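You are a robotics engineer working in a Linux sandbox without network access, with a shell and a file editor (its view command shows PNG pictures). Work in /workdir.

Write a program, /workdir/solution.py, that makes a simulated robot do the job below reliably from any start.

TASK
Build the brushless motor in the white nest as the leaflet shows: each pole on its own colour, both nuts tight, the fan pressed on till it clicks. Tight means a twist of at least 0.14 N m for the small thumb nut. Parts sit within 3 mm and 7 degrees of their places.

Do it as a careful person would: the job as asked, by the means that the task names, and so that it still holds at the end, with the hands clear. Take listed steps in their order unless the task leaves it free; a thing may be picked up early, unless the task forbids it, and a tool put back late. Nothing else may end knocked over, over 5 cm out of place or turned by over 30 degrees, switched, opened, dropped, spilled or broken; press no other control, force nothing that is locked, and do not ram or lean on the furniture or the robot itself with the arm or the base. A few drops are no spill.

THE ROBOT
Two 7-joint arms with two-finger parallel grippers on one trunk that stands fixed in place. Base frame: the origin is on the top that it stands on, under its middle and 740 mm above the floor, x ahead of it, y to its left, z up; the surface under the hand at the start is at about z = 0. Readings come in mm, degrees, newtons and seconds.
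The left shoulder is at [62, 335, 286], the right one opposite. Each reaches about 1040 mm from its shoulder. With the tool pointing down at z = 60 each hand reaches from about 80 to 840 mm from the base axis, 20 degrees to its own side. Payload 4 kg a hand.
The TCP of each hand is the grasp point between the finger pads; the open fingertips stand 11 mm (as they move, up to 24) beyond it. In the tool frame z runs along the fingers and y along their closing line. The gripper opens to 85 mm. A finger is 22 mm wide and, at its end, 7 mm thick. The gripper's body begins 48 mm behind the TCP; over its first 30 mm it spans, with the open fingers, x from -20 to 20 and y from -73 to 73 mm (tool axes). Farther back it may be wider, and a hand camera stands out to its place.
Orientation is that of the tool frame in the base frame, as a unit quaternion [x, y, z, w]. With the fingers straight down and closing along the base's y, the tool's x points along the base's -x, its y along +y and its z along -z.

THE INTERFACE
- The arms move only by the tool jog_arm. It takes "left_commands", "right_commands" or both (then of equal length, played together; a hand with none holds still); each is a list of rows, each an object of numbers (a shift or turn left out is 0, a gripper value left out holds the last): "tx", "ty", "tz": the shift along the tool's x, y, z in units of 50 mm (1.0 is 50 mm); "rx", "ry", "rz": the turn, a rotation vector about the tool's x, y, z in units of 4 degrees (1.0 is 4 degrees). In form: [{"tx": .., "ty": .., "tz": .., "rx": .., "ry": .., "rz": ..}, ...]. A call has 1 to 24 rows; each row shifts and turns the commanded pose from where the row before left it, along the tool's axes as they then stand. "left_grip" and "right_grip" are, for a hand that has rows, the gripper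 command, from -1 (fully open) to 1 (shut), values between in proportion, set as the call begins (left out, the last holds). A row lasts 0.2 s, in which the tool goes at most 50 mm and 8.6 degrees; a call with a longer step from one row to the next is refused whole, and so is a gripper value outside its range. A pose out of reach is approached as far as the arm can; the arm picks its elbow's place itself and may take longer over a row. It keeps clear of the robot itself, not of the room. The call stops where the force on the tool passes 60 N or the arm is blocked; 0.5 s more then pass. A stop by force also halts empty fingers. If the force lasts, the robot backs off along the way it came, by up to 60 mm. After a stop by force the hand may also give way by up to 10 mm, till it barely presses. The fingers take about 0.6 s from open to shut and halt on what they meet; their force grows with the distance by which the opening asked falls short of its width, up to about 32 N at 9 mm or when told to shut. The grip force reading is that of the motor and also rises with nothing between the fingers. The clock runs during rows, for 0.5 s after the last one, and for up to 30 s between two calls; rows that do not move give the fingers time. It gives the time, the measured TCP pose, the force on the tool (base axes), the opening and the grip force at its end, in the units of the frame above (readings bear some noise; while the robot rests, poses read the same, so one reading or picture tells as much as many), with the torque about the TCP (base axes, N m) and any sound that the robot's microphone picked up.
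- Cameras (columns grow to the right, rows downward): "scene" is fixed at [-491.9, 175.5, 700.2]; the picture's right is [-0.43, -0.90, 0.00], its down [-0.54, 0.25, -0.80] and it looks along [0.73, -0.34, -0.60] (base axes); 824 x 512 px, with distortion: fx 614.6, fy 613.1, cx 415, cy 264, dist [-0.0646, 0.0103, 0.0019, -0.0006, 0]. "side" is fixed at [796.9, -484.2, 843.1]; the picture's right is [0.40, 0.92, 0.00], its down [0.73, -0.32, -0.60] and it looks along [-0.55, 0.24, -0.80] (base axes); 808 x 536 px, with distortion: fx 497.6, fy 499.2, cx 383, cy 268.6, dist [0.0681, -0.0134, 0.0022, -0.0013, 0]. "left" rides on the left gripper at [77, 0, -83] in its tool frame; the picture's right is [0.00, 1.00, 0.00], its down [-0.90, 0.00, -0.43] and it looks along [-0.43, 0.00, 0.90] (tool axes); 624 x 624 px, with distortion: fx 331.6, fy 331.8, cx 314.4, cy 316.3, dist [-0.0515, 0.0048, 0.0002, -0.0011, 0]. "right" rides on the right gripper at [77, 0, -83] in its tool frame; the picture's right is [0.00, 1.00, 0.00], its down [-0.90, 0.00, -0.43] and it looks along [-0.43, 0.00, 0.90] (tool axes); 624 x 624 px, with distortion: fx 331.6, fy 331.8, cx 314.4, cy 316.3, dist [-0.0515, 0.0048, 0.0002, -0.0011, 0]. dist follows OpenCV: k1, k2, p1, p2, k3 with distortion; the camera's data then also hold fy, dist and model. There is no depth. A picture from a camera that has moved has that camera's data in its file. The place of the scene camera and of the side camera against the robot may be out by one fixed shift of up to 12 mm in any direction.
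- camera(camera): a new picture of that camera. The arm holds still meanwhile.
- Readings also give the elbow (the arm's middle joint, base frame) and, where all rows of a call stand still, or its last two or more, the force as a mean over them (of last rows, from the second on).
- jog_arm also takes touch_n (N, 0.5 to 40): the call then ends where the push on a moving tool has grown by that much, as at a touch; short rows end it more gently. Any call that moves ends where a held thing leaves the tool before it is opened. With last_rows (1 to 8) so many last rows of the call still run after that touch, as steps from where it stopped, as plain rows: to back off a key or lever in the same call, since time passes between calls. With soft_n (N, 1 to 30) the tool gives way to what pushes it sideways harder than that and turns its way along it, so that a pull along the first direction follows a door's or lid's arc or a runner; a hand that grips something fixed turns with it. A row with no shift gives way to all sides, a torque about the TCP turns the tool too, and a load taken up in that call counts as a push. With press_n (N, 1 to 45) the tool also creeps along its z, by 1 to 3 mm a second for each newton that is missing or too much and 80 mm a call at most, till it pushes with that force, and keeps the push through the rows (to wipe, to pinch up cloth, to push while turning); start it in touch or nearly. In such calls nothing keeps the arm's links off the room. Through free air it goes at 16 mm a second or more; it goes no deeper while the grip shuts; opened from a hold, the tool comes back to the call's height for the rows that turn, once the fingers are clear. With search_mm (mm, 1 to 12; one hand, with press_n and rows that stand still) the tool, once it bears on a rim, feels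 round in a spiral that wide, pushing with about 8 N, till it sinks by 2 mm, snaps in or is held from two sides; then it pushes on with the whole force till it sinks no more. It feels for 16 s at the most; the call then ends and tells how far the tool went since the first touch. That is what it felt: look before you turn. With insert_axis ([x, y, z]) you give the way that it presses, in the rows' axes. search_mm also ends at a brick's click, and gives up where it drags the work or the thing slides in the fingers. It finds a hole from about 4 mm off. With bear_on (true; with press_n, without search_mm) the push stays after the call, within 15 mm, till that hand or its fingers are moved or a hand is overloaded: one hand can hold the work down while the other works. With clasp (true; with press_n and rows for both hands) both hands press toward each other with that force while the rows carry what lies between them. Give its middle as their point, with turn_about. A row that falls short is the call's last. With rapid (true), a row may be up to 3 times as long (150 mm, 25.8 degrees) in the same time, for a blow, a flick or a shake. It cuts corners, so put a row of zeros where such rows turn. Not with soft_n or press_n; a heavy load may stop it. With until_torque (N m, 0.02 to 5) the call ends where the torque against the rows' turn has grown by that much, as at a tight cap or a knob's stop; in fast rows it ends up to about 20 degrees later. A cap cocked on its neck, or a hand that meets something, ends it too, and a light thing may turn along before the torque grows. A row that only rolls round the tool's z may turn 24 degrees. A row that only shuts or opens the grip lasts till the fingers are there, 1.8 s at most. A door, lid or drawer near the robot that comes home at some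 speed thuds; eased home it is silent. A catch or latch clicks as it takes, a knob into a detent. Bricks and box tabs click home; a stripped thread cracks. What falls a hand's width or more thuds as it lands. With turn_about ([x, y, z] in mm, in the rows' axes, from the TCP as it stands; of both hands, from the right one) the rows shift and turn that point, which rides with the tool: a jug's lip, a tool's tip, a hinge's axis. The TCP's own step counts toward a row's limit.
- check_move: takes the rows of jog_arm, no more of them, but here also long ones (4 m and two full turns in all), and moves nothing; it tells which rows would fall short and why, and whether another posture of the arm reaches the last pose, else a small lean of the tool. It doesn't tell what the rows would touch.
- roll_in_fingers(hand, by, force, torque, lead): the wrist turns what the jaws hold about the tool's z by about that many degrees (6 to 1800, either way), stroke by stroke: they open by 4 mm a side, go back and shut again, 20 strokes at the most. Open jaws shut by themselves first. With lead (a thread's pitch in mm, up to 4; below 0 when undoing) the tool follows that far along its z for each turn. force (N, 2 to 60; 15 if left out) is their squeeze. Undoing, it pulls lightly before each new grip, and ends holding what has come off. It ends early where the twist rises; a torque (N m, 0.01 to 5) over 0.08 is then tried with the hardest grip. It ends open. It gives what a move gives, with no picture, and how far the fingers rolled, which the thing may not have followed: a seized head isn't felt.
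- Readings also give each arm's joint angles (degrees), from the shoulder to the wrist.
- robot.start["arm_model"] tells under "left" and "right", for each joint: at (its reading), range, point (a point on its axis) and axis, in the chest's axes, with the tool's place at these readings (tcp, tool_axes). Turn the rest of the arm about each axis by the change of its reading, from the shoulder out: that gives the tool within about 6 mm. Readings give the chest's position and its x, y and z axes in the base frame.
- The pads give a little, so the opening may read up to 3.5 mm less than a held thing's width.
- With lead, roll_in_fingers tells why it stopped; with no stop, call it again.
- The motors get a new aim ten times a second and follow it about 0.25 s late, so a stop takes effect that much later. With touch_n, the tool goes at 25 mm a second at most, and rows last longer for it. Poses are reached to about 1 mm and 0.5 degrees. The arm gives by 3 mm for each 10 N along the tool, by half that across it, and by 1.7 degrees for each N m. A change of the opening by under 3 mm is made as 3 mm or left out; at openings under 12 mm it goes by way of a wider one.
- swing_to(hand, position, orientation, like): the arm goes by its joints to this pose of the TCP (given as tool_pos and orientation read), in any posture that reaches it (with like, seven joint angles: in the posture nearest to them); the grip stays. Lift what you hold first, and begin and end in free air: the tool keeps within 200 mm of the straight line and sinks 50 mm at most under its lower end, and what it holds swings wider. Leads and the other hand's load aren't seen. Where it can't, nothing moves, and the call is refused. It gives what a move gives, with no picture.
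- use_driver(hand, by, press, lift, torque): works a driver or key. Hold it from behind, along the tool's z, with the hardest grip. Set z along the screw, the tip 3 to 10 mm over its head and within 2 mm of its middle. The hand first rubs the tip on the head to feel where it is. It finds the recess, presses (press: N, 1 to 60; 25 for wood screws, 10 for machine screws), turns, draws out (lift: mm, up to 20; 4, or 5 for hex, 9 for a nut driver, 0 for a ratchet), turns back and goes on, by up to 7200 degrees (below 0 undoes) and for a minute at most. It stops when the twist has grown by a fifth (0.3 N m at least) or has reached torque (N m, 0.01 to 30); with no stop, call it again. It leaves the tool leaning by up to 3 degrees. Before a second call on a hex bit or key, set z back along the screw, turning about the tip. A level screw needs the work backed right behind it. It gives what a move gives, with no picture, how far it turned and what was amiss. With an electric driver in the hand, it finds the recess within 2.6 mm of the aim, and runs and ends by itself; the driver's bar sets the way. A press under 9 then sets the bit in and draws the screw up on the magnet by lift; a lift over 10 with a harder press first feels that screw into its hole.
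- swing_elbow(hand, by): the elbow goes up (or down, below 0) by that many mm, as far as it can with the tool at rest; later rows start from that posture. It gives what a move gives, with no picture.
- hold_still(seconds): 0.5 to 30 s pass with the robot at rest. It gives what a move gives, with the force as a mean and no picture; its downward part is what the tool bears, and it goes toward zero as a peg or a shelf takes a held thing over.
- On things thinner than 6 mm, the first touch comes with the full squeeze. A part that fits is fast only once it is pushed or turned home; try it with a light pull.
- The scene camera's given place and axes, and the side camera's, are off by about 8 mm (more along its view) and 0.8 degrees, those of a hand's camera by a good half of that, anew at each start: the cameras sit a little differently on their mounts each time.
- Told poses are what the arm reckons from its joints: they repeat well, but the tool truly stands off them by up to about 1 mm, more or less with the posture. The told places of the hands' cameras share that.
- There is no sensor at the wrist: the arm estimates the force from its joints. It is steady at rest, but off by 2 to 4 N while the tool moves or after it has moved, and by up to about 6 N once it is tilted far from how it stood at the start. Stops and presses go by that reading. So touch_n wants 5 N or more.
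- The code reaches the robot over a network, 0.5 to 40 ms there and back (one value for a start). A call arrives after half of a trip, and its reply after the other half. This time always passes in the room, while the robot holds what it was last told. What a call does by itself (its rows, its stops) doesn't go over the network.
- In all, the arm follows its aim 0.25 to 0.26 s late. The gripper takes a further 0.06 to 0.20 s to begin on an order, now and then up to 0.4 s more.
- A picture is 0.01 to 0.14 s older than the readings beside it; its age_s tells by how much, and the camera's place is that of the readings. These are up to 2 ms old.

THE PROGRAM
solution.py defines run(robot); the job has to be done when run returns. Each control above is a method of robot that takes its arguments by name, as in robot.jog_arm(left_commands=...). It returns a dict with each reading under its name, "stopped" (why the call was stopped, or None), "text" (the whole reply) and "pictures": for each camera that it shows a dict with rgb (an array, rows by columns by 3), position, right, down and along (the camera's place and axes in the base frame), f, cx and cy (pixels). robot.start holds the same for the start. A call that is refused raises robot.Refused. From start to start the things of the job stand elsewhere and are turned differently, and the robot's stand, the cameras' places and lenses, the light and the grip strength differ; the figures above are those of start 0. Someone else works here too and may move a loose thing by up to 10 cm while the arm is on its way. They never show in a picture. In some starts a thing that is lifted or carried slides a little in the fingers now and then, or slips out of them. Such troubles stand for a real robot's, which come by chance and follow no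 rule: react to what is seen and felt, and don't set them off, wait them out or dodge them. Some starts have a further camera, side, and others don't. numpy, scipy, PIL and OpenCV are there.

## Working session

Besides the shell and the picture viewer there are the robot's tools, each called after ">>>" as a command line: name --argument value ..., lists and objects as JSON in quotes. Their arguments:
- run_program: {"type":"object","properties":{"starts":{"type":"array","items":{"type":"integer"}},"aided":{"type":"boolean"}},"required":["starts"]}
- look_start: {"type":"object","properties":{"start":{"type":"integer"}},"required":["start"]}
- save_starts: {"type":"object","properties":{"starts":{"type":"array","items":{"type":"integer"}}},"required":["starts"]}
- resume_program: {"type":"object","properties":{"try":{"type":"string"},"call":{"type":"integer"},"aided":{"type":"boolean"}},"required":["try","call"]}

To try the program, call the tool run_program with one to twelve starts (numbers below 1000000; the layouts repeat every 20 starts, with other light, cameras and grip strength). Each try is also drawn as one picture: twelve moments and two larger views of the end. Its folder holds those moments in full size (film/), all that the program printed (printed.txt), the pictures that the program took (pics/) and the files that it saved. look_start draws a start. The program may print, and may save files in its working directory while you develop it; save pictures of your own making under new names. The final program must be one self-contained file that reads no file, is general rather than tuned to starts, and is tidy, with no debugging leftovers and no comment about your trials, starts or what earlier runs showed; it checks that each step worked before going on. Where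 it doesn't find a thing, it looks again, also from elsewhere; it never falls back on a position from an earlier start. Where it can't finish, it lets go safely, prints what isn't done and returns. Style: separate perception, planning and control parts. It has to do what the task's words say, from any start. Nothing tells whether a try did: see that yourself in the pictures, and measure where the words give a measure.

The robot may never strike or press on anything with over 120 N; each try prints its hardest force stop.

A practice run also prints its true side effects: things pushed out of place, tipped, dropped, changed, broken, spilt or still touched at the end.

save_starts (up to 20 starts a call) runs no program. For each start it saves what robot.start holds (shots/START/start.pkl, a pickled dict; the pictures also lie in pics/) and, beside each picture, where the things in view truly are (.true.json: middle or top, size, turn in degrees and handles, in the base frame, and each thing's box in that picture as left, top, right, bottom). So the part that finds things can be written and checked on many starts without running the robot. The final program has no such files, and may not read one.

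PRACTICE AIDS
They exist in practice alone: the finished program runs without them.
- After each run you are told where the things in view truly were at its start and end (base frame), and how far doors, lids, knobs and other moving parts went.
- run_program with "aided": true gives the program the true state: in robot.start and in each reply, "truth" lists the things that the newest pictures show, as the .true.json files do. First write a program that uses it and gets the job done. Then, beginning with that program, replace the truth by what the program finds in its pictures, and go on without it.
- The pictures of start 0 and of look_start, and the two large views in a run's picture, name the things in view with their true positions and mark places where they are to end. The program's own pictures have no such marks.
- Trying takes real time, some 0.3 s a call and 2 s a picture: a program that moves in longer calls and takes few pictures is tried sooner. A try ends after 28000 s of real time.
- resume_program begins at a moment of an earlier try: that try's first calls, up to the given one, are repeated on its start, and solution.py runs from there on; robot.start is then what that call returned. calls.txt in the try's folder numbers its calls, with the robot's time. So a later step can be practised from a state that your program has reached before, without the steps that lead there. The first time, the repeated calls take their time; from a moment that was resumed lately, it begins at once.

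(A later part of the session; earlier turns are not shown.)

```bash
cd /workdir; cat src/d_plan.py
```

```text
# ======================================================================================
# Planning: postures, clear ways, grips and free places
# ======================================================================================

class Kinematics:
    """One arm's joints, from the model that the robot tells at the start."""

    def __init__(self, start, side):
        model = start["arm_model"][side]
        chest = Pose(start["chest position"], squared_up(np.array(start["chest axes"]).T))
        self.sign = 1 if side == "left" else -1
        self.at = np.array(model["at"])
        self.limits = np.array(model["range"]) + vec(4, 4, 4, 10, 4, 4, 8)[:, None] * (1, -1)
        self.limits[3, 1] += 6
        self.points = chest @ model["point"]
        self.axes = np.array(model["axis"]) @ chest.R.T
        self.axes /= norm(self.axes)[:, None]
        self.tool = chest @ Pose(model["tcp"], squared_up(np.array(model["tool_axes"]).T))
        self.shoulder = vec(*self.points[0, :2], self.points[1, 2])
        self.lengths = norm(np.diff([*self.points[1::2], self.tool.p], axis=0))
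        self.refused = []           # postures to which the robot found no way

    def forward(self, joints):
        """The tool pose, and a point on each joint's axis with that axis."""
        link, points, axes = Pose(), [], []
        for point, axis, turn in zip(self.points, self.axes, joints - self.at):
            points.append(link @ point)
            axes.append(link.R @ axis)
            link = link @ Pose().turned(rot(*(axis * turn)), point)
        return link @ self.tool, np.array(points), np.array(axes)

    def posture(self, tool):
        """Joint angles with the elbow on top and off all limits, or None where there are none."""
        upper, fore, hand = self.lengths
        wrist = tool.p - hand * tool.R[:, 2] - self.shoulder
        span = norm(wrist)
        if not upper - fore < span < upper + fore:
            return None
        lift = np.arccos((upper ** 2 + span ** 2 - fore ** 2) / (2 * upper * span))
        bend = np.arccos((span ** 2 - upper ** 2 - fore ** 2) / (2 * upper * fore))
        joints = np.degrees(vec(-self.sign * np.arctan2(wrist[1], wrist[0]), np.arccos(wrist[2] / span) - lift,
                                0, bend, 0, 0, 0))
        straight, _, axes = self.forward(joints)
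        lean = np.cross(straight.R[:, 2], tool.R[:, 2])
        joints[4] = wrap(np.degrees(np.arctan2(lean @ np.cross(axes[4], axes[5]), lean @ axes[5])), 180)
        straight, _, axes = self.forward(joints)
        joints[5] = np.degrees(np.arctan2(lean @ axes[5], straight.R[:, 2] @ tool.R[:, 2]))
        bent, _, axes = self.forward(joints)
        joints[6] = rotvec(tool.R @ bent.R.T) @ axes[6]
        return self.posture_near(tool, joints, vec(1, 1, 0.05, 1, 1, 1, 1))

    def posture_near(self, tool, joints, mobility=np.ones(7)):
        """The posture for a pose that the arm comes to from the given one."""
        for _ in range(15):
            now, points, axes = self.forward(joints)
            error = np.r_[tool.p - now.p, 300 * np.radians(rotvec(tool.R @ now.R.T))]
            if norm(error) < 1:
                joints = wrap(joints)
                return joints if np.all((self.limits[:, 0] < joints) & (joints < self.limits[:, 1])) else None
            slope = np.r_[np.cross(axes, now.p - points).T, 300 * axes.T] * mobility
            change = mobility * np.degrees(slope.T @ np.linalg.solve(slope @ slope.T + 25 * np.eye(6), error))
            joints = joints + change * min(1, 25 / np.abs(change).max())
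        return None

    def strain(self, joints):
        """A cost for postures near the limits, where the arm moves less truly."""
        beyond = np.maximum(vec(joints[3] - 132, 35 - joints[3], abs(joints[5]) - 100, abs(joints[6]) - 150), 0)
        return beyond @ (1, 0.3, 0.6, 0.3) + 60 * sum(np.abs(joints - other).max() < 20 for other in self.refused)


HAND_BODY = np.concatenate([
    loft((-48, -20, 20, -30, 30), (-70, -32, 32, -42, 42), (-100, -38, 38, -42, 42), step=10),
    loft((-83, 58, 98, -16, 16), (-116, 38, 98, -16, 16), step=10),
    loft((-135, 30, 80, -48, 48), (-172, 30, 80, -48, 48), step=12),
    *(circle(46, z, n=20) for z in range(-110, -300, -15))])
ARM_RADIUS = 52.0


@functools.cache
def hand_shape(opening):
    """Points on the fingers and on the rest of the hand, in the tool frame."""
    tip, half = fingertip(opening), opening / 2
    pad = loft((tip, -6, 6, half, half + 7), (tip - 1.5, -9.6, 9.6, half, half + 7),
               (tip - 5, -11, 11, half, half + 7), (tip - 38, -11, 11, half, half + 7), step=6)
    bone = loft((tip - 6, -7.5, 7.5, half + 7, half + 13.5), (tip - 38, -7.5, 7.5, half + 7, half + 13.5))
    wide = 68 + opening / 11
    links = loft((tip - 39, -16, 16, half + 2, half + 33), (tip - 52, -20, 20, half, half + 40),
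                 (-62, -20, 20, 10, wide), (-90, -20, 20, 10, wide - 8))
    finger = np.r_[pad, bone]
    return np.r_[finger, finger * (1, -1, 1)], np.r_[links, links * (1, -1, 1), HAND_BODY]


class Sweeper:
    """Tells how near an arm, its hand and the load in it come to the obstacles."""

    def __init__(self, arm, obstacles, opening, load=np.zeros((0, 3))):
        self.arm, self.obstacles = arm, obstacles
        self.shape = np.concatenate([*hand_shape(round(opening)), load])
        self.centres = np.array([b.pose @ (0, 0, (b.z0 + b.z1) / 2) for b in obstacles])
        self.sizes = np.array([np.hypot(norm(b.half) + b.radius, (b.z1 - b.z0) / 2) for b in obstacles])

    def gap(self, points, radius=0.0):
        """The least distance of balls round these points from the obstacles, up to 60 mm."""
        outside = np.maximum(np.maximum(points.min(0) - self.centres, self.centres - points.max(0)), 0)
        near = np.nonzero(norm(outside) - self.sizes - radius < 60)[0]
        return min([60.0, *(self.obstacles[k].distance(points).min() - radius for k in near)])

    def at_pose(self, tool):
        return self.gap(tool @ self.shape)

    def at_posture(self, joints):
        tool, points, _ = self.arm.forward(joints)
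        links = np.r_[np.linspace(points[2], points[3], 5), np.linspace(points[3], points[5], 9)]
        hand = tool @ self.shape
        return min(self.gap(hand), self.gap(links, ARM_RADIUS), hand[:, 2].min())

    def along_line(self, start, end):
        count = int(norm(end.p - start.p) / 12) + 2
        return min(self.at_pose(Pose(p, start.R)) for p in np.linspace(start.p, end.p, count))

    def swing_is_clear(self, start, end):
        """Whether a move by the joints keeps its distance, as far as its ends let it."""
        margin = np.clip(min(self.at_posture(start), self.at_posture(end)) - 4, 6, 24)
        count = int(np.max(np.abs(end - start) * (1, 1, 1, 0.7, 0.4, 0.5, 0.2)) / 2.5) + 2
        shares = sorted(np.linspace(0, 1, count), key=lambda share: abs(share - 0.5))
        return all(self.at_posture(start + share * (end - start)) >= margin for share in shares)


def swing_time(start, end):
    return 1.5 + np.abs(end - start).max() / 20


def split_swing(arm, start, goal, end):
    """Cuts a swing into legs so nearly straight that the robot takes them by the joints alone."""
    for count in itertools.count(1):
        postures = np.linspace(start, end, 2 * count + 1)
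        poses = [arm.forward(joints)[0] for joints in postures]
        places = np.array([pose.p for pose in poses])
        bulges = places[1::2] - (places[:-2:2] + places[2::2]) / 2
        if norm(bulges).max() < 120 and bulges[:, 2].min() > -25:
            return [*zip(poses[2:-1:2], postures[2:-1:2]), (goal, end)]


def plan_way(sweeper, here, joints, goal):
    """The quickest clear way to a pose, as legs (pose, posture); straight legs have no posture."""
    arm = sweeper.arm
    last = arm.posture(goal)
    if last is None or sweeper.at_pose(goal) < 1.5:
        return None

    def stops_over(pose, solve):
        margin = min(sweeper.at_pose(pose) - 1, 6)
        for rise in (30, 60, 100, 150, 220):
            posture = solve(pose.raised(rise))
            if posture is None or sweeper.along_line(pose, pose.raised(rise)) < margin:
                return
            yield pose.raised(rise), posture, 1 + rise / 100

    starts = [(here, joints, 0.0), *stops_over(here, lambda pose: arm.posture_near(pose, joints))]
    ends = [(goal, last, 0.0), *stops_over(goal, arm.posture)]
    vias = []
    for pose, radius, z in itertools.product((here, goal), (170, 260, 400), (260, 380)):
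        via = pointing_down(arm.shoulder + radius * heading(bearing_of(pose.p - arm.shoulder)), pose.yaw).at_height(z)
        if z >= min(here.p[2], goal.p[2]):
            vias.append((via, arm.posture(via), None))
    for posture, lift in itertools.product((joints, last), (12, 25, 45)):
        lifted = posture - vec(0, lift, 0, 0, 0, 0, 0)
        vias.append((arm.forward(lifted)[0], lifted, None))
    vias = [via for via in vias if via[1] is not None and sweeper.at_posture(via[1]) > 24]
    stops = starts + vias + ends
    queue = [(stop[2], (k,)) for k, stop in enumerate(starts)]
    heapq.heapify(queue)
    reached = set()
    while queue:
        time, way = heapq.heappop(queue)
        posture = stops[way[-1]][1]
        if way[-1] in reached or (len(way) > 1 and not sweeper.swing_is_clear(stops[way[-2]][1], posture)):
            continue
        reached.add(way[-1])
        if way[-1] >= len(starts) + len(vias):
            legs = [(stops[way[0]][0], None)] * (way[0] > 0) + [stops[k][:2] for k in way[1:]]
            return legs + [(goal, None)] * (legs[-1][0] is not goal)
        for k in range(len(starts), len(stops)):
            heapq.heappush(queue, (time + swing_time(posture, stops[k][1]) + (stops[k][2] or 0), (*way, k)))
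    return None


PAD_DEPTH = 6.0             # from a fingertip to the point of the pad that a pinch names
PITCHES = (0, 10, -10, 20, -20, 30, -30, 40, 50, 60, 70)


class Grip:
    """One way to take a thing: a pinch, the side the camera is on, and the tool's pitch.

    The fingers open by `spare` more than the pinch and keep `lift` above the thing's floor.
    """

    def __init__(self, pinch, side, pitch, spare=16.0, lift=1.0):
        self.pinch, self.side, self.pitch, self.lift = pinch, side, pitch, lift
        self.opening = min(pinch.width + spare, 85)

    def tool(self, thing):
        yaw = bearing_of(thing.pose.R @ self.pinch.axis) + 90 * self.side + self.pinch.skew
        tool = pointing_down(thing.pose @ self.pinch.centre, yaw, self.pitch)
        tool = tool @ Pose((0, 0, PAD_DEPTH - fingertip(self.pinch.width)))
        lowest = (tool @ hand_shape(round(self.pinch.width))[0])[:, 2].min()
        return tool.raised(max(0, thing.bottom + self.lift - lowest))

    def approach(self, thing):
        """The pose from which the hand looks at the thing and then goes straight to it."""
        tool = self.tool(thing)
        return tool @ Pose((0, 0, (tool.inv @ thing.points)[:, 2].min() - fingertip(self.opening) - 35))

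    def held(self, thing, tool):
        """The thing in the frame of a tool that has closed on it."""
        pose = tool.inv @ thing.pose
        centre, axis = pose @ self.pinch.centre, pose.R @ self.pinch.axis
        lean = np.cross(axis * np.sign(axis[1]), (0, 1, 0))
        lean *= np.degrees(np.arcsin(norm(lean))) / max(norm(lean), 1e-9)
        return Thing(thing.kind, pose.turned(rot(*lean), centre).shifted(-centre * (0, 1, 0)))

    def tighter(self, thing):
        """The same grip for a cramped place."""
        if self.pinch.skew:
            return
        yield Grip(self.pinch, self.side, self.pitch, 7)
        if 8 < (thing.pose @ self.pinch.centre)[2] - thing.bottom < 11.6:
            yield Grip(self.pinch, self.side, self.pitch, 7, 5.6)


def grips_on(thing, pinches, pitches):
    """The grips whose fingers close about level."""
    return [Grip(pinch, side, pitch) for pinch in pinches for side in (1, -1) for pitch in pitches
            if abs((thing.pose.R @ pinch.axis)[2]) < 0.62]


def rate_grip(scene, arm, thing, grip):
    """(how awkward it is, the posture for it, the grip as the place allows it); or None."""
    tool, approach = grip.tool(thing), grip.approach(thing)
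    postures = list(itertools.takewhile(lambda posture: posture is not None,
                                        map(arm.posture, (tool, approach, tool.raised(30)))))
    if len(postures) < 3 or np.ptp(postures, axis=0)[6] > 40:
        return None
    obstacles = scene.obstacles(arm, without=[thing])
    for penalty, grip in enumerate((grip, *grip.tighter(thing))):
        tool = grip.tool(thing)
        fingers, body = (tool @ points for points in hand_shape(round(grip.opening)))
        sweeper = Sweeper(arm, obstacles, grip.opening)
        if min(distance_to(thing.blocks, body).min(), body[:, 2].min() - 2) < 3 or sweeper.at_pose(tool) < 1.5:
            continue
        gap = min(sweeper.along_line(tool, approach), sweeper.at_posture(postures[1]),
                  Sweeper(arm, obstacles, grip.pinch.width).along_line(tool, tool.raised(30)))
        if gap >= 1.5:
            sight = sweeper.gap(np.linspace(approach @ CAMERA_PLACE, thing.middle, 25)[:-3])
            unknown = np.mean((fingers[:, 2] < 10) & ~grid_at(scene.bare, fingers))
            return (sum(map(arm.strain, postures[:2])) + abs(grip.pitch) / 5 + 2 * max(0, 10 - gap) + 6 * penalty + abs(grip.pinch.skew) / 2
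                    + 0.7 * max(0, 12 - sight) + 40 * unknown), postures[1], grip
    return None


class Seat:
    """Where a part ends, in the nest's frame.

    Coming down, it may first touch `entry` above that, and it must come to within `play` of it.
    """

    def __init__(self, kind, p, entry, play=2.8, yaw=0.0):
        self.kind, self.pose, self.entry, self.play = kind, upright(p, yaw), entry, play

    def poses(self, nest):
        return [nest @ self.pose @ upright((0, 0, 0), yaw) for yaw in range(0, 360, self.kind.period)]


def pole_seat(colour, angle, between):
    """Between two neighbours, on which the fingertips land, a pole slides down the last bit by itself."""
    entry, play = (36, 13) if between else (6, 3.4)
    return Seat(POLES[colour], POLE_RADIUS * heading(angle) + 40 * UP, entry, play, angle)


# The leaflet's steps; the seats within one step may be filled in any order.
STEPS = [[Seat(FRONT_FLANGE, (0, 0, NEST_TOP), 6)],
         [pole_seat("yellow", 90, False), pole_seat("red", 210, False), pole_seat("blue", 330, False)],
         [pole_seat("red", 30, True), pole_seat("blue", 150, True), pole_seat("yellow", 270, True)],
         [Seat(ROTOR, (0, 0, 14), 62)], [Seat(RING, (0, 0, 72), 42)], [Seat(HOUSING, (0, 0, 40), 44)],
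         [Seat(BEARING, (0, 0, 86.5), 27.5, 22)], [Seat(REAR_FLANGE, (0, 0, 89), 25)],
         [Seat(NUT, (STUD_X, 0, 98), 7, 5.6), Seat(NUT, (-STUD_X, 0, 98), 7, 5.6)], [Seat(FAN, (0, 0, 104), 10, 5)]]


def hover_pose(scene, held, pose):
    """The tool pose from which a held part goes straight down to `pose`."""
    points = pose @ held.kind.points
    top = max([0.0, *(block.points[:, 2].max() for block in scene.obstacles()
                      if block.z1 < 150 and block.distance((points * (1, 1, 0) + block.points[-1] * UP)).min() < 25)])
    return (pose @ held.pose.inv).raised(max(top - points[:, 2].min(), 0) + 15)


def put_cost(scene, arm, held, pose, opening):
    """How awkward it is to bring a held part to a pose, with the posture above it; or None."""
    tool, hover = pose @ held.pose.inv, hover_pose(scene, held, pose)
    postures = [arm.posture(tool), arm.posture(hover)]
    if any(posture is None for posture in postures) or abs(postures[0][6] - postures[1][6]) > 40:
        return None
    sweeper = Sweeper(arm, scene.obstacles(arm, without=scene.built if held.kind in (*POLES.values(), BEARING) else ()), opening)
    gap = min(sweeper.along_line(tool, hover), sweeper.at_posture(postures[1]))
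    if gap < 0.5:
        return None
    return sum(map(arm.strain, postures)) + 2 * max(0, 6 - gap), postures[1]


class Plan:
    """One carry: a hand takes a thing by a grip and brings it to a pose, in its seat or at a stop on the way."""

    def __init__(self, cost, hand, thing, grip, pose, seat=None):
        self.cost, self.hand, self.thing, self.grip, self.pose, self.seat = cost, hand, thing, grip, pose, seat


def cheapest(plans):
    return min(plans, key=lambda plan: plan.cost, default=None)


def rated_grips(scene, hand, thing, grips):
    """(cost, posture, grip, the thing as held) for the grips that can be done, cheapest first."""
    rated = []
    for cost, posture, grip in filter(None, (rate_grip(scene, hand.arm, thing, grip) for grip in grips)):
        rated.append((cost + swing_time(hand.joints, posture) / 3, posture, grip, grip.held(thing, grip.tool(thing))))
    return sorted(rated, key=lambda item: item[0])


def plans_to_seat(scene, hand, thing, seat):
    """The ways to bring a part to its seat in one carry."""
    if not thing.stands and thing.kind is not ROTOR:
        return
    ends = {}
    for cost, posture, grip, held in rated_grips(scene, hand, thing, grips_on(thing, thing.kind.holds, (0,) if thing.stands else PITCHES)):
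        for pose in seat.poses(scene.nest):
            tool = pose @ held.pose.inv
            key = tuple(np.round(tool.R, 1).ravel())
            if key not in ends:
                ends[key] = put_cost(scene, hand.arm, held, pose, grip.pinch.width + 6)
            if ends[key] is not None:
                yield Plan(cost + ends[key][0] + swing_time(posture, ends[key][1]) / 1.5, hand, thing, grip, pose, seat)


def free_places(scene, arm, thing, count=8):
    """A few places on the bare mat with room round them, in easy reach and near the thing."""
    room = CELL * ndimage.distance_transform_edt(ndimage.binary_closing(scene.bare))
    places = grid_places()[::10, ::10].reshape(-1, 3)
    room = np.minimum(grid_at(room, places), distance_to(scene.obstacles(arm, without=[thing]), places + 5 * UP))
    room -= norm(thing.points - thing.middle).max()
    reach = norm(places[:, :2] - arm.shoulder[:2])
    costs = (norm(places - thing.middle) + norm(places - scene.nest.p)) / 60 + np.maximum(70 - room, 0) / 4
    costs[(room < 22) | (reach < 290) | (reach > 640)] = np.inf
    for _ in range(count):
        k = costs.argmin()
        if np.isfinite(costs[k]):
            yield places[k], costs[k]
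            costs[norm(places - places[k]) < 70] = np.inf


def plans_to_stop(scene, hand, thing, tilt):
    """The ways to set a part down on a free place, in a rough order of their cost.

    It is let go tilted so far from upright, or else as it lies.
    """
    def stance_in(grip):
        held = grip.held(thing, grip.tool(thing))
        for R in [thing.pose.R] if tilt is None else [rot(*(turn * grip.pinch.axis)) for turn in (tilt, -tilt)]:
            tool = thing.kind.resting(R) @ held.pose.inv
            if tool.R[2, 2] < -0.3 and abs(tool.R[2, 1]) < 0.62 and (tool @ hand_shape(round(grip.opening))[1])[:, 2].min() > 5:
                return thing.kind.resting(R)
        return None

    rated = rated_grips(scene, hand, thing, filter(stance_in, grips_on(thing, thing.kind.pinches, PITCHES)))
    stops = itertools.product([item for item in rated if stance_in(item[2])][:4], free_places(scene, hand.arm, thing))
    for (cost, posture, grip, held), (place, place_cost) in sorted(stops, key=lambda stop: stop[0][0] + stop[1][1]):
        plans, stance = [], stance_in(grip)
        for yaw in range(0, 360, 30):
            pose = upright(place, yaw) @ stance
            end = put_cost(scene.with_moved(thing, None), hand.arm, held, pose, grip.opening)
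            if end is not None:
                plans.append(Plan(cost + place_cost + end[0] + swing_time(posture, end[1]) / 1.5, hand, thing, grip, pose))
        yield from sorted(plans, key=lambda plan: plan.cost)[:5 if thing.kind.period > 30 or stance.tilt > 80 else 1]


def landing(kind, pose):
    """Where a part comes to rest that is let go in this pose: a leaning one falls onto its foot."""
    if not 6 < pose.tilt < 80:
        return pose
    points, lean = pose @ kind.points, np.cross(pose.R[:, 2], UP)
    edge = points[points[:, 2] < points[:, 2].min() + 0.5].mean(0)
    return pose.turned(rot(*(pose.tilt * lean / norm(lean))), edge).at_height(edge[2])


def plan_aside(scene, hand):
    """A pose on a free place at which a hand can set down what it holds, or None."""
    thing = Thing(hand.load.kind, hand.pose @ hand.load.pose)
    stance = min(thing.kind.stances, key=lambda stance: norm(stance.R[2] - thing.pose.R[2]))
    ends = []
    for (place, cost), yaw in itertools.product(free_places(scene, hand.arm, thing), range(0, 360, 30)):
        end = put_cost(scene, hand.arm, hand.load, upright(place, yaw) @ stance, hand.opening + 12)
        if end is not None:
            ends.append((cost + end[0] + swing_time(hand.joints, end[1]), upright(place, yaw) @ stance))
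    return min(ends, key=lambda end: end[0])[1] if ends else None


def plans_by_stops(scene, hands, thing, seat, stops):
    """The first carries of the ways that bring a part to its seat with so many stops."""
    for hand in hands:
        if stops == 0:
            yield from plans_to_seat(scene, hand, thing, seat)
            continue
        tilts = (None,) if stops > 1 or thing.kind is ROTOR else (0,) if thing.pose.tilt < 100 else (45, 65)
        plans = itertools.chain.from_iterable(plans_to_stop(scene, hand, thing, tilt) for tilt in tilts)
        found = 0
        for plan in itertools.islice(plans, 15):
            later = scene.with_moved(thing, landing(thing.kind, plan.pose))
            rest = cheapest(itertools.islice(plans_by_stops(later, hands, later.loose[-1], seat, stops - 1), 3 if stops > 1 else 999))
            if rest is not None:
                plan.cost += rest.cost
                yield plan
                found += 1
                if found == 3:
                    break


def plan_carry(scene, hands, busy, seats):
    """The next carry towards filling one of these seats; a change of hands costs a little."""
    for stops in range(3):
        plans = [plan for seat in seats for thing in scene.loose if thing.kind is seat.kind
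                 for plan in plans_by_stops(scene, hands, thing, seat, stops)]
        if plans:
            return min(plans, key=lambda plan: plan.cost + 8 * (plan.hand is not busy))
    return None
```

```bash
cd /workdir; cat src/c_models.py; cat src/c_search.py
```

```text
# ======================================================================================
# Perception: what the parts look like. Each has its origin in the middle of its foot.
# ======================================================================================

NEST_TOP = 32.0
STUD_X = 36.0
POLE_RADIUS = 19.0          # from the motor's axis to the middle of a pole
PAINTS = {"red": RED, "yellow": YELLOW, "blue": BLUE}
ON_ITS_SIDE, UPSIDE_DOWN = rot(y=90), rot(x=180)


class Pinch:
    """Where on a part the fingers may close: the pads' middle, their line and the width.

    Fingers that come turned by `skew` turn the part into line as they close.
    """

    def __init__(self, centre, axis, width, skew=0.0):
        self.centre, self.axis, self.width, self.skew = vec(*centre), axis, width, skew


def all_round(z, width, x=0.0):
    return [Pinch((x, 0, z), heading(angle), width) for angle in range(0, 180, 15)]


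class Kind:
    """A kind of thing: the outlines that it shows, its rough shape, and where to grip it.

    It is fitted by one of its `holds`; `others` serve to move it about. It looks the same
    when turned by `period`. Besides upright, it may come to rest as in `lying`. Where its
    outlines are hidden once it is built in, `top` gives those that still show.
    """

    def __init__(self, name, model, blocks, holds=(), others=(), count=1, period=15, lying=(), top=None):
        self.name, self.model, self.blocks, self.count, self.period = name, model, blocks, count, period
        self.top = top or model
        self.holds, self.pinches = holds, [*holds, *others]
        self.points = np.concatenate([block.points for block in blocks])
        self.height = self.points[:, 2].max()
        self.stances = [self.resting(R) for R in (np.eye(3), *lying)]

    def resting(self, R):
        """The pose in which it rests on the level 0, turned by R, with its middle over the origin."""
        return Pose(R @ UP * (-self.height / 2, -self.height / 2, 0) - (self.points @ R.T)[:, 2].min() * UP, R)


class Thing:
    """A thing of some kind at some pose."""

    def __init__(self, kind, pose):
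        self.kind, self.pose = kind, pose

    @property
    def blocks(self):
        return [block.at(self.pose) for block in self.kind.blocks]

    @property
    def points(self):
        return self.pose @ self.kind.points

    @property
    def solids(self):
        return [block.points for block in self.blocks]

    @property
    def middle(self):
        return self.pose @ (0, 0, self.kind.height / 2)

    @property
    def bottom(self):
        return self.points[:, 2].min()

    @property
    def stands(self):
        return self.pose.tilt < 6

    def overlaps(self, other):
        """Whether the two would take up the same place on the bench."""
        hulls = [cv2.convexHull(thing.points[:, :2].astype(np.float32)) for thing in (self, other)]
        return cv2.intersectConvexConvex(*hulls)[0] > 0.25 * min(map(cv2.contourArea, hulls))


def near_side(points, eye):
    return np.sum(points * (eye - points) * (1, 1, 0), 1) > 0


def seen_from(low, high):
    """Picks the points from which the eye is so many degrees above the part's level."""
    def where(points, eye):
        elevation = np.degrees(np.arcsin((eye[2] - points[:, 2]) / norm(eye - points)))
        return (low <= elevation) & (elevation <= high)
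    return where


ABOVE, BESIDE, BELOW = seen_from(30, 90), seen_from(-45, 40), seen_from(-90, -30)


def nest_kind():
    outlines, blocks = [], []
    section = ((0, 0), (5.9, 0), (5.9, 6), (2, 6), (0, 4.1))
    for x, y in itertools.product((1, -1), repeat=2):
        pose = upright((28.5 * x, 14.6 * y, NEST_TOP), bearing_of(heading(54.3) * (x, y, 0)))
        outlines.append(Outline(pose @ [(out, end, z) for out, z in section for end in (-7.95, 7.95)], DARK))
        blocks.append(Block(0, 0, 6, 3, (3, 8), pose, BLACK))
    return Kind("nest", outlines, [*blocks, Block(47, 0, NEST_TOP, paint=GREY), Block(0, 0, 9, half=(59, 52), paint=GREY)],
                period=180)


def diamond(z0, z1):
    return np.r_[cylinder(28, z0, z1), cylinder(7, z0, z1, STUD_X), cylinder(7, z0, z1, -STUD_X)]


def diamond_blocks(height):
    return [Block(radius, 0, height, half=(half, 0), paint=GREY) for radius, half in ((28, 0), (18, 18), (7, STUD_X))]


def front_flange_kind():
    floor, rim = 8.2, 14.0

    def in_pocket(points, eye):
        return (np.abs(wrap(np.degrees(np.arctan2(points[:, 1], points[:, 0])), 60)) > 9) & ABOVE(points, eye)

    def mid_rib(points, eye):
        return (np.abs(norm(points[:, :2]) - 18) < 3.2) & ABOVE(points, eye)

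    posts = [Block(radius, z0, z1, x, paint=paint) for x in (STUD_X, -STUD_X)
             for radius, z0, z1, paint in ((5, 8, 57, GREY), (3, 57, 73, 0))]
    hiders = [post.points for post in posts]
    outlines = [Outline(cylinder(12.8, floor, rim - 1), dull, in_pocket, hiders),
                Outline(circle(23.4, floor), vivid, lambda *seen: in_pocket(*seen) & ~near_side(*seen), hiders),
                Outline(circle(23.7, rim), vivid, lambda *seen: in_pocket(*seen) & near_side(*seen), hiders)]
    for angle in range(0, 360, 60):
        rib = np.r_[box(12, 24, -1.0, 1.0, floor, rim - 1), box(12, 24, -0.4, 0.4, rim, rim)]
        outlines.append(Outline(rib @ rot(z=angle).T, dull, mid_rib, hiders))
    base, not_above = diamond(0, 8), seen_from(-90, 30)
    outlines += [Outline(solid, PALE, not_above, [base])
                 for solid in (cylinder(24.5, 8, rim), cylinder(3.1, 8, 57, STUD_X), cylinder(3.1, 8, 57, -STUD_X))]
    blocks = [Block(24, 8, 10, paint=RED | YELLOW | BLUE), Block(13, 8, rim), *diamond_blocks(8), *posts]
    return Kind("front flange", outlines, blocks, [Pinch((0, 0, 7.2), heading(90), 56)],
                all_round(48, 9.5, STUD_X) + all_round(48, 9.5, -STUD_X), period=180, lying=[rot(y=111) @ rot(z=90)])


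def wedge(inner, outer, gap, z0, z1):
    """A piece of a pole, which fills a sixth of a ring; its x runs outwards."""
    end = np.radians(30) - np.arcsin(gap / outer)
    half = inner * np.tan(np.radians(30)) - gap / np.cos(np.radians(30))
    arc = [(outer * np.cos(a), outer * np.sin(a)) for a in np.linspace(-end, end, 9)]
    return prism(arc + [(inner, half), (inner, -half)], z0, z1) - (POLE_RADIUS, 0, 0)


def pole_kind(colour):
    cap = wedge(13, 24.8, 0.35, 32, 36)
    foot = np.r_[wedge(13.5, 23.3, 1.4, 0, 6), wedge(13, 24.8, 0.35, 6, 7.6)]
    outlines = [Outline(cap, HUES[colour], lambda points, eye: near_side(points, eye) | (eye[2] > 32)),
                Outline(foot, HUES[colour], lambda points, eye: (near_side(points, eye) | (eye[2] < 7)) & (eye[2] < 1.2 * norm(eye[:2])))]
    blocks = [Block(4, z0, z1, half=(2, 8), paint=paint)
              for z0, z1, paint in ((32, 36, PAINTS[colour]), (0, 7, PAINTS[colour]), (7, 32, GREY | BLACK | COPPER))]
    others = [*(Pinch((0, 0, 22), heading(0), 12, skew) for skew in (0, 20, -20)),
              *(Pinch((2.6, 0, z), heading(90), 24) for z in (22, 15)),
              *(Pinch((x, 0, 18), UP, 36) for x in (2.5, -2.5))]
    return Kind(colour + " pole", outlines, blocks, [Pinch((0, 0, 32), heading(0), 12)], others,
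                count=2, period=360, lying=[*(ON_ITS_SIDE @ rot(z=roll) for roll in (0, 180, 120, -120)), UPSIDE_DOWN],
                top=[Outline(cap, HUES[colour], lambda points, _: points[:, 2] > 35.9)])


def tab_turn(view, pose):
    """By how much the twelve copper tabs of the connection ring are turned against its pose."""
    angles = np.arange(0, 360, 1.5)
    pixels = view.project(pose @ np.array([[r * heading(a) + 11 * UP for a in angles] for r in (18, 19.5, 21)]))
    light = LIGHT(view.colours(pixels)).mean(0)
    board = ndimage.median_filter(light, 21, mode="wrap")
    marks = np.minimum(np.abs(light - board), 25) * mask_at(view.clear, pixels).all(0)
    return np.degrees(np.angle(marks @ np.exp(12j * np.radians(angles)))) / 12


def rotor_kind():
    magnet, sleeve, collar = cylinder(11.4, 33, 55.5), cylinder(7, 26, 33), cylinder(3.6, 56, 72.5)
    outlines = [Outline(magnet, DARK, seen_from(40, 90)), Outline(magnet, NOT_GREEN, BESIDE, [sleeve, collar]),
                Outline(sleeve, brassy, BESIDE, [magnet]), Outline(collar, PALE, BESIDE, [magnet]),
                Outline(cylinder(2.45, 0, 28), PALE, BESIDE, [sleeve]), Outline(cylinder(2.45, 70, 100), PALE, BESIDE, [collar])]
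    blocks = [Block(11.5, 33, 56, paint=BLACK), Block(7, 26, 33), Block(4.2, 56, 72.5), Block(3, 0, 26), Block(3, 72.5, 100)]
    return Kind("rotor", outlines, blocks, all_round(84, 6), lying=[ON_ITS_SIDE], top=[Outline(circle(2.6, 100), LIGHT)])


def rear_flange_kind():
    outlines = [Outline(diamond(9, 9), PALE, ABOVE), Outline(diamond(0, 0), PALE, BELOW),
                Outline(circle(4.35, 9), DARK, ABOVE), Outline(circle(5.1, 4.5), DARK, BELOW), Outline(circle(12.3, 0), DARK, BELOW)]
    outlines += [Outline(circle(r, z, x), DARK, where) for x in (STUD_X, -STUD_X) for r, z, where in ((2.9, 9, ABOVE), (3.7, 0, BELOW))]
    return Kind("rear flange", outlines, diamond_blocks(9), [Pinch((0, 0, 7.5), heading(90), 56)],
                [Pinch((0, 0, 4.5), heading(90 + angle), 56) for angle in (-25, 25)], period=180, lying=[UPSIDE_DOWN])


def nut_kind():
    head, boss = cylinder(9.9, 4.2, 12.8), cylinder(5.8, 0, 4.2)
    outlines = [Outline(head, brassy, behind=[boss]), Outline(boss, brassy, behind=[head]),
                Outline(circle(2.7, 13), DARK, ABOVE), Outline(circle(3.1, 1.8), DARK, BELOW),
                *(Outline(circle(6.1, z), measure, lambda *seen: BELOW(*seen) & near_side(*seen)) for z, measure in ((1, LIGHT), (4.5, DARK)))]
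    return Kind("thumb nut", outlines, [Block(10, 4, 13, paint=YELLOW), Block(5.7, 0, 4, paint=YELLOW)], all_round(9.5, 20),
                count=2, lying=[ON_ITS_SIDE, UPSIDE_DOWN])


NEST = nest_kind()
FRONT_FLANGE = front_flange_kind()
POLES = {colour: pole_kind(colour) for colour in PAINTS}
ROTOR, REAR_FLANGE, NUT = rotor_kind(), rear_flange_kind(), nut_kind()
RING = Kind("connection ring", [Outline(cylinder(23.9, 3.8, 10.6), WARM), Outline(circle(7, 10.8), DARK, ABOVE), Outline(circle(13.6, 10.8), DARK, ABOVE),
                                Outline(circle(8.9, 0), DARK, BELOW), Outline(circle(11.2, 0), LIGHT, BELOW)],
            [Block(24, 4, 11.5, paint=COPPER), Block(11.5, 0, 4)], all_round(10, 48), period=30, lying=[UPSIDE_DOWN])
HOUSING = Kind("housing", [Outline(cylinder(28, 0, 47.6), DARK)], [Block(28, 0, 48, paint=BLACK)], all_round(36, 56),
               all_round(24, 56), lying=[ON_ITS_SIDE])
BEARING = Kind("bearing", [Outline(circle(9.2, 7), DARK), Outline(circle(5.4, 7), LIGHT)],
               [Block(11, 0, 7, paint=GREY | BLACK)], all_round(7.2, 22))
FAN = Kind("fan", [Outline(cylinder(21.9, 0, 2), PALE, lambda *seen: near_side(*seen) | BELOW(*seen)),
                   Outline(circle(3.1, 1), DARK, BELOW)],
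           [Block(22, 0, 8, paint=GREY), Block(21, 8, 15)], all_round(7.2, 44), lying=[UPSIDE_DOWN])
KINDS = [FRONT_FLANGE, *POLES.values(), ROTOR, RING, HOUSING, BEARING, REAR_FLANGE, NUT, FAN]

STAND_TOP = 6.0
STAND = Kind("stand", [Outline(box(-25, 25, -25, 25, 0, STAND_TOP), PALE), Outline(cylinder(11.4, 38, 61.5), DARK)],
             [Block(0, 0, STAND_TOP, half=(25, 25), paint=GREY), Block(14, 0, 34)], period=90)
TRAY = Kind("tray", [Outline(box(-82.5, 82.5, -54.5, 54.5, 0, 4), PALE)], [Block(0, 0, 4, half=(82.5, 54.5), paint=GREY)], period=180)
SLOPE = Pose(R=rot(y=-60))
LEAFLET = Kind("leaflet", [Outline(SLOPE @ box(0, 306, -210, 210, 0, 0), PALE)], [Block(0, -120, 0, 153, (153, 210), SLOPE)])
MAST_BLOCKS = [Block(46, 0, 46, -7), Block(36, 46, 92, -3), Block(8, 90, 117, -28, (73, 15)), Block(33, 88, 123, -78),
               Block(20, 0, 700, pose=Pose((0, 0, 100), rot(y=-14.5)))]


# ======================================================================================
# Perception: finding things on the bench
# ======================================================================================

CELL, LEVEL = 2.0, 4.0      # the grid over the bench: the width of a cell, the step in height
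CORNER, GRID = vec(-330, -760), (21, 560, 760)


def cell_places(cells):
    return np.c_[CORNER + CELL * np.asarray(cells), np.zeros(len(cells))]


def grid_at(grid, points):
    return mask_at(grid.T, (points[..., :2] - CORNER) / CELL)


@functools.cache
def grid_places():
    return cell_places(np.argwhere(np.ones(GRID[1:]))).reshape(*GRID[1:], 3)


class Evidence:
    """The colours that some views show at each point of the grid."""

    def __init__(self, views, hiders):
        self.volumes = [self.cast(view, hiders) for view in views]
        self.seen = self.count(255)
        self.shares = {}

    @staticmethod
    def cast(view, hiders):
        paints = view.paints * (view.clear & ~view.covered_by(hiders, 2))
        to_camera = view.camera.inv
        near = norm(grid_places() - view.camera.p * (1, 1, 0)) < 1.4 * view.camera.p[2]
        levels = []
        for level in range(GRID[0]):
            plane = np.c_[CELL * to_camera.R[:, 1::-1], to_camera @ (*CORNER, level * LEVEL)]
            maps = cv2.initUndistortRectifyMap(view.lens, view.dist, np.linalg.inv(plane), np.eye(3), GRID[:0:-1], cv2.CV_32FC1)
            levels.append(cv2.remap(paints, *maps, cv2.INTER_NEAREST) * near)
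        return np.array(levels)

    def count(self, paint):
        return sum((volume & paint > 0).view(np.uint8) for volume in self.volumes)

    def share(self, paint):
        """For each point, the share of the views that show one of these colours there."""
        if paint not in self.shares:
            self.shares[paint] = ((self.count(paint) + np.float32(0.1)) / (self.seen + np.float32(0.25))).astype(np.float16)
        return self.shares[paint]


@functools.cache
def patches_of(kind, stance):
    """How a thing looks from above: (paint, whether it shows or is absent, points), surest point first."""
    thing = Thing(kind, stance)
    reach = norm(thing.points[:, :2]).max() + 8
    points = np.moveaxis(np.mgrid[-reach:reach:1.5, -reach:reach:1.5, 0.5:thing.points[:, 2].max():1], 0, -1)
    tops = np.array([np.max((block.distance(points) < 0) * (points[..., 2] + 0.5), -1) for block in thing.blocks])
    outside, nearest = ndimage.distance_transform_edt(tops.max(0) == 0, 1.5, return_indices=True)
    paints = np.array([block.paint for block in thing.blocks])[tops.argmax(0)][tuple(nearest)]
    points = np.dstack([points[:, :, 0, :2], tops.max(0)[tuple(nearest)]])
    patches = []
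    for paint in dict.fromkeys(block.paint for block in thing.blocks if block.paint):
        depth = ndimage.distance_transform_edt((paints == paint) & (outside == 0), 1.5)
        around = (paints == paint) & (3.5 < outside) & (outside < 7)
        for shows, area in ((True, depth > np.clip(depth.max() - 0.1, 0, 2)), (False, around)):
            order = np.argsort(-depth[area], kind="stable")
            if len(order) > 3 and np.count_nonzero(depth) > 20:
                patches.append((paint, shows, points[area][order[::len(order) // 40 + 1]]))
    return patches


def match_colours(evidence, kind, stance, allowed, floor):
    """The few places where the colours best fit a thing in this stance, as (score, pose)."""
    patches = patches_of(kind, stance)
    period = kind.period if stance is kind.stances[0] else 360
    reach = norm(Thing(kind, stance).points[:, :2]).max()
    yaws = np.arange(0, period, np.degrees(3.5 / reach))
    offsets = [np.round(np.array([points @ rot(z=yaw).T for yaw in yaws]) / (CELL, CELL, LEVEL)).astype(int)
               for _, _, points in patches]
    first = offsets[0][:, 0]
    levels = np.minimum(floor + first[0, 2], GRID[0] - 1)
    anchors = np.argwhere(allowed & (np.take_along_axis(evidence.share(patches[0][0]), levels[None], 0)[0] > 0.4))
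    cells = (anchors[:, None] - first[:, :2]).reshape(-1, 2)
    turns, scores = np.tile(np.arange(len(yaws)), len(anchors)), np.ones(len(cells))
    for (paint, shows, _), offset in zip(patches, offsets):
        dx, dy, dz = np.moveaxis(offset, -1, 0).astype(np.int32)
        places = np.ravel_multi_index((floor[tuple(cells.T)], *cells.T), GRID)
        share = evidence.share(paint).take(places[:, None] + ((dz * GRID[1] + dx) * GRID[2] + dy)[turns], mode="clip")
        share = share.mean(1, np.float32) if shows else 1 - share.mean(1, np.float32)
        cells, turns, scores = (values[share > 0.35] for values in (cells, turns, scores * share ** (2 / len(patches))))
    found = []
    while len(cells) and len(found) < kind.count + 3:
        k = scores.argmax()
        found.append((float(scores[k]), upright(cell_places(cells[[k]])[0], yaws[turns[k]]) @ stance))
        apart = CELL * norm(cells - cells[k]) > reach
        cells, turns, scores = cells[apart], turns[apart], scores[apart]
    return found


def look_alikes(thing):
    """The poses in which a thing has about the same rough shape as in its present one."""
    kind, axis = thing.kind, thing.pose.R[:, 2]
    place = thing.middle * (1, 1, 0) + thing.bottom * UP
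    poses = []
    for stance in kind.stances:
        on_end = abs(stance.R[2, 2]) > 0.7
        if on_end and (abs(axis[2]) > 0.7 or kind is NUT):
            poses += [upright(place, thing.pose.yaw + turn) @ stance for turn in range(0, max(kind.period, 180), 180)]
        elif not on_end and abs(axis[2]) <= 0.7:
            poses += [upright(place, bearing_of(axis) + turn) @ stance for turn in range(0, 360, 45 if kind is NUT else 180)]
    return poses


def fit_thing(thing, views, hiders, reaches, rise):
    """The best fit among a thing's look-alikes; `rise` tells how far its height may be off."""
    middle = (0, 0, thing.kind.height / 2)
    views = [view for view in views if mask_at(view.clear, view.project(thing.points)).any()]
    fits = [fit_pose(thing.kind.model, pose, views, (6, 6, rise, 0, 0, 15), reaches, middle, hiders=hiders)
            for pose in look_alikes(thing) if views]
    return max(fits, key=lambda fit: fit.score ** 2.5 * fit.length, default=Fit(thing.pose, 0.0, 0.0))


def find_fixture(kind, views, evidence):
    """The (score, pose) of a thing that is fixed on the mat."""
    anywhere = np.pad(np.ones(np.subtract(GRID[1:], 120), bool), 60)
    found = [(0.0, None)]
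    for score, pose in match_colours(evidence, kind, kind.stances[0], anywhere, np.zeros(GRID[1:], int)):
        fit = fit_pose(kind.model, pose, views, reaches=(4, 3, 2, 2))
        found.append((score * fit.score, fit.pose))
    return max(found, key=lambda item: item[0])


def find_leaflet(views, evidence, nest):
    """The leaflet's pose, from the long edge that the big pale patch on the mat turns to the nest."""
    covered = (evidence.count(GREEN)[0] == 0) & (evidence.count(GREY)[0] > 0) | (evidence.seen[0] == 0)
    covered = cv2.morphologyEx(covered.astype(np.uint8), cv2.MORPH_CLOSE, disc(4))
    covered = cv2.morphologyEx(covered, cv2.MORPH_OPEN, disc(34))
    fits = []
    for contour in cv2.findContours(covered, cv2.RETR_LIST, cv2.CHAIN_APPROX_SIMPLE)[0]:
        corners = cell_places(cv2.approxPolyDP(contour, 8, True)[:, 0, ::-1])
        for a, b in zip(corners, np.roll(corners, 1, 0)):
            across = np.cross(b - a, UP)
            if 250 < norm(across) < 450 and norm((a + b) / 2 - nest.p) < 450:
                pose = upright((a + b) / 2, bearing_of(across * np.sign(across @ (a - nest.p))))
                fits.append(fit_pose(LEAFLET.model, pose, views, (20, 30, 0, 0, 0, 5), (20, 12, 8, 6), step=5))
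    return max(fits, key=lambda fit: fit.score).pose if fits else None


class Scene:
    """What is known of the bench."""

    def __init__(self, shoulders):
        self.shoulders = shoulders
        self.nest = self.leaflet = self.tray = self.stand = self.bare = None
        self.loose, self.built = [], []

    def fixtures(self):
        placed = ((NEST, self.nest), (LEAFLET, self.leaflet), (TRAY, self.tray), (STAND, self.stand))
        return [Thing(kind, pose) for kind, pose in placed if pose is not None]

    def obstacles(self, arm=None, without=()):
        blocks = list(MAST_BLOCKS)
        for shoulder in self.shoulders:
            own = arm is None or norm(shoulder - arm.shoulder) < 1
            blocks.append(Block(58, 0, 340 if own else 780, pose=Pose(shoulder * (1, 1, 0))))
        if self.bare is None and self.nest is not None:
            blocks += [Block(40, 0, 106, pose=self.nest.shifted(115 * heading(angle))) for angle in range(0, 360, 30)]
        things = self.fixtures() + self.loose + self.built
        return blocks + [block for thing in things if thing not in without for block in thing.blocks]

    def with_moved(self, thing, pose):
        """The scene as it would be with a loose thing at another pose, or without it."""
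        scene = copy.copy(self)
        scene.loose = [other for other in self.loose if other is not thing] + [Thing(thing.kind, pose)] * (pose is not None)
        return scene

    def hiders(self):
        """The solids that are known to hide parts of the bench."""
        columns = [Block(50, 0, 340, pose=Pose(shoulder * (1, 1, 0))) for shoulder in self.shoulders]
        things = [thing for thing in self.fixtures() if thing.kind is LEAFLET] + self.built
        return [block.points for block in MAST_BLOCKS + columns] + [solid for thing in things for solid in thing.solids]

    def floor(self, points):
        """The height of the mat, the tray or the nest under these points."""
        ground = points * (1, 1, 0) + UP
        return np.max([block.z1 * (block.distance(ground) < 0) for thing in self.fixtures() if thing.kind in (NEST, TRAY)
                       for block in thing.blocks], 0)

    def on_floor(self, thing):
        return Thing(thing.kind, thing.pose.raised(self.floor(thing.middle) - thing.bottom))

    def in_front(self, thing, view):
        """The solids of other things that may hide a part of this one in a view."""
        rays = np.linspace(thing.points[::3], view.camera.p, 60)[2:].reshape(-1, 3)
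        others = [other for other in self.fixtures() + self.loose + self.built if other is not thing]
        return [block.points for other in others for block in other.blocks if block.distance(rays).min() < -0.5]

    def nest_in(self, view, guess, load):
        """The nest's pose as a view from above it shows it, past the load and what is built."""
        hiders = [solid for thing in (load, *self.built) for solid in thing.solids]
        fit = fit_pose(NEST.model, guess, [view], (3, 3, 0.3, 0, 0, 1), hiders=hiders)
        return fit.pose if fit.score > 0.6 and fit.length > 60 else guess

    def find_nest_and_leaflet(self, views, keep_nest=False):
        """Finds these two; the views need not agree well with each other."""
        self.leaflet = None
        hiders = self.hiders()
        if not keep_nest:
            score, nest = max((find_fixture(NEST, [view], Evidence([view], hiders)) for view in views), key=lambda item: item[0])
            self.nest = nest if score > 0.3 else None
        if self.nest is not None:
            self.leaflet = find_leaflet(views, Evidence(views, hiders), self.nest)

    def find_parts(self, views):
        """Finds the bare mat and the parts that are not yet built in; tells which kinds are missing."""
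        hiders = self.hiders()
        evidence = Evidence(views, hiders)
        if self.bare is None or self.stand is None:
            self.tray, self.stand = (pose if score > 0.2 else None for score, pose in
                                     (find_fixture(kind, views, evidence) for kind in (TRAY, STAND)))
        bare = evidence.count(GREEN)[0] > 0
        floor = np.round(self.floor(grid_places()) / LEVEL).astype(int)
        bulky = cv2.morphologyEx((~bare & (floor == 0)).view(np.uint8), cv2.MORPH_OPEN, disc(32))
        regions = ndimage.label(np.pad(bulky[40:-40, 40:-40] == 0, 40))[0]
        bench = regions == np.bincount(regions[regions > 0]).argmax()
        self.bare = bare & bench
        missing = {kind: kind.count - sum(thing.kind is kind for thing in self.built) for kind in KINDS}
        guesses = [(0.8, Thing(ROTOR, self.stand.raised(STAND_TOP)))] if self.stand and missing[ROTOR] else []
        for kind in filter(missing.get, KINDS):
            for stance in [stance for stance in kind.stances[kind is ROTOR:2] if stance.tilt < 170]:
                guesses += [(score, self.on_floor(Thing(kind, pose)))
                            for score, pose in match_colours(evidence, kind, stance, bench, floor) if score > 0.3]
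        found = []
        for score, thing in guesses:
            fit = fit_thing(thing, views, hiders, (5, 3, 2, 2), 0.3)
            found.append((score * fit.score * (1 if fit.pose.tilt < 6 else 0.85), Thing(thing.kind, fit.pose)))
        self.loose = []
        for score, thing in sorted(found, key=lambda item: (item[1].kind is not FRONT_FLANGE, -item[0])):
            if score > 0.2 and missing[thing.kind] and not any(thing.overlaps(other) for other in self.loose):
                missing[thing.kind] -= 1
                self.loose.append(thing)
        return list(filter(missing.get, KINDS))
```

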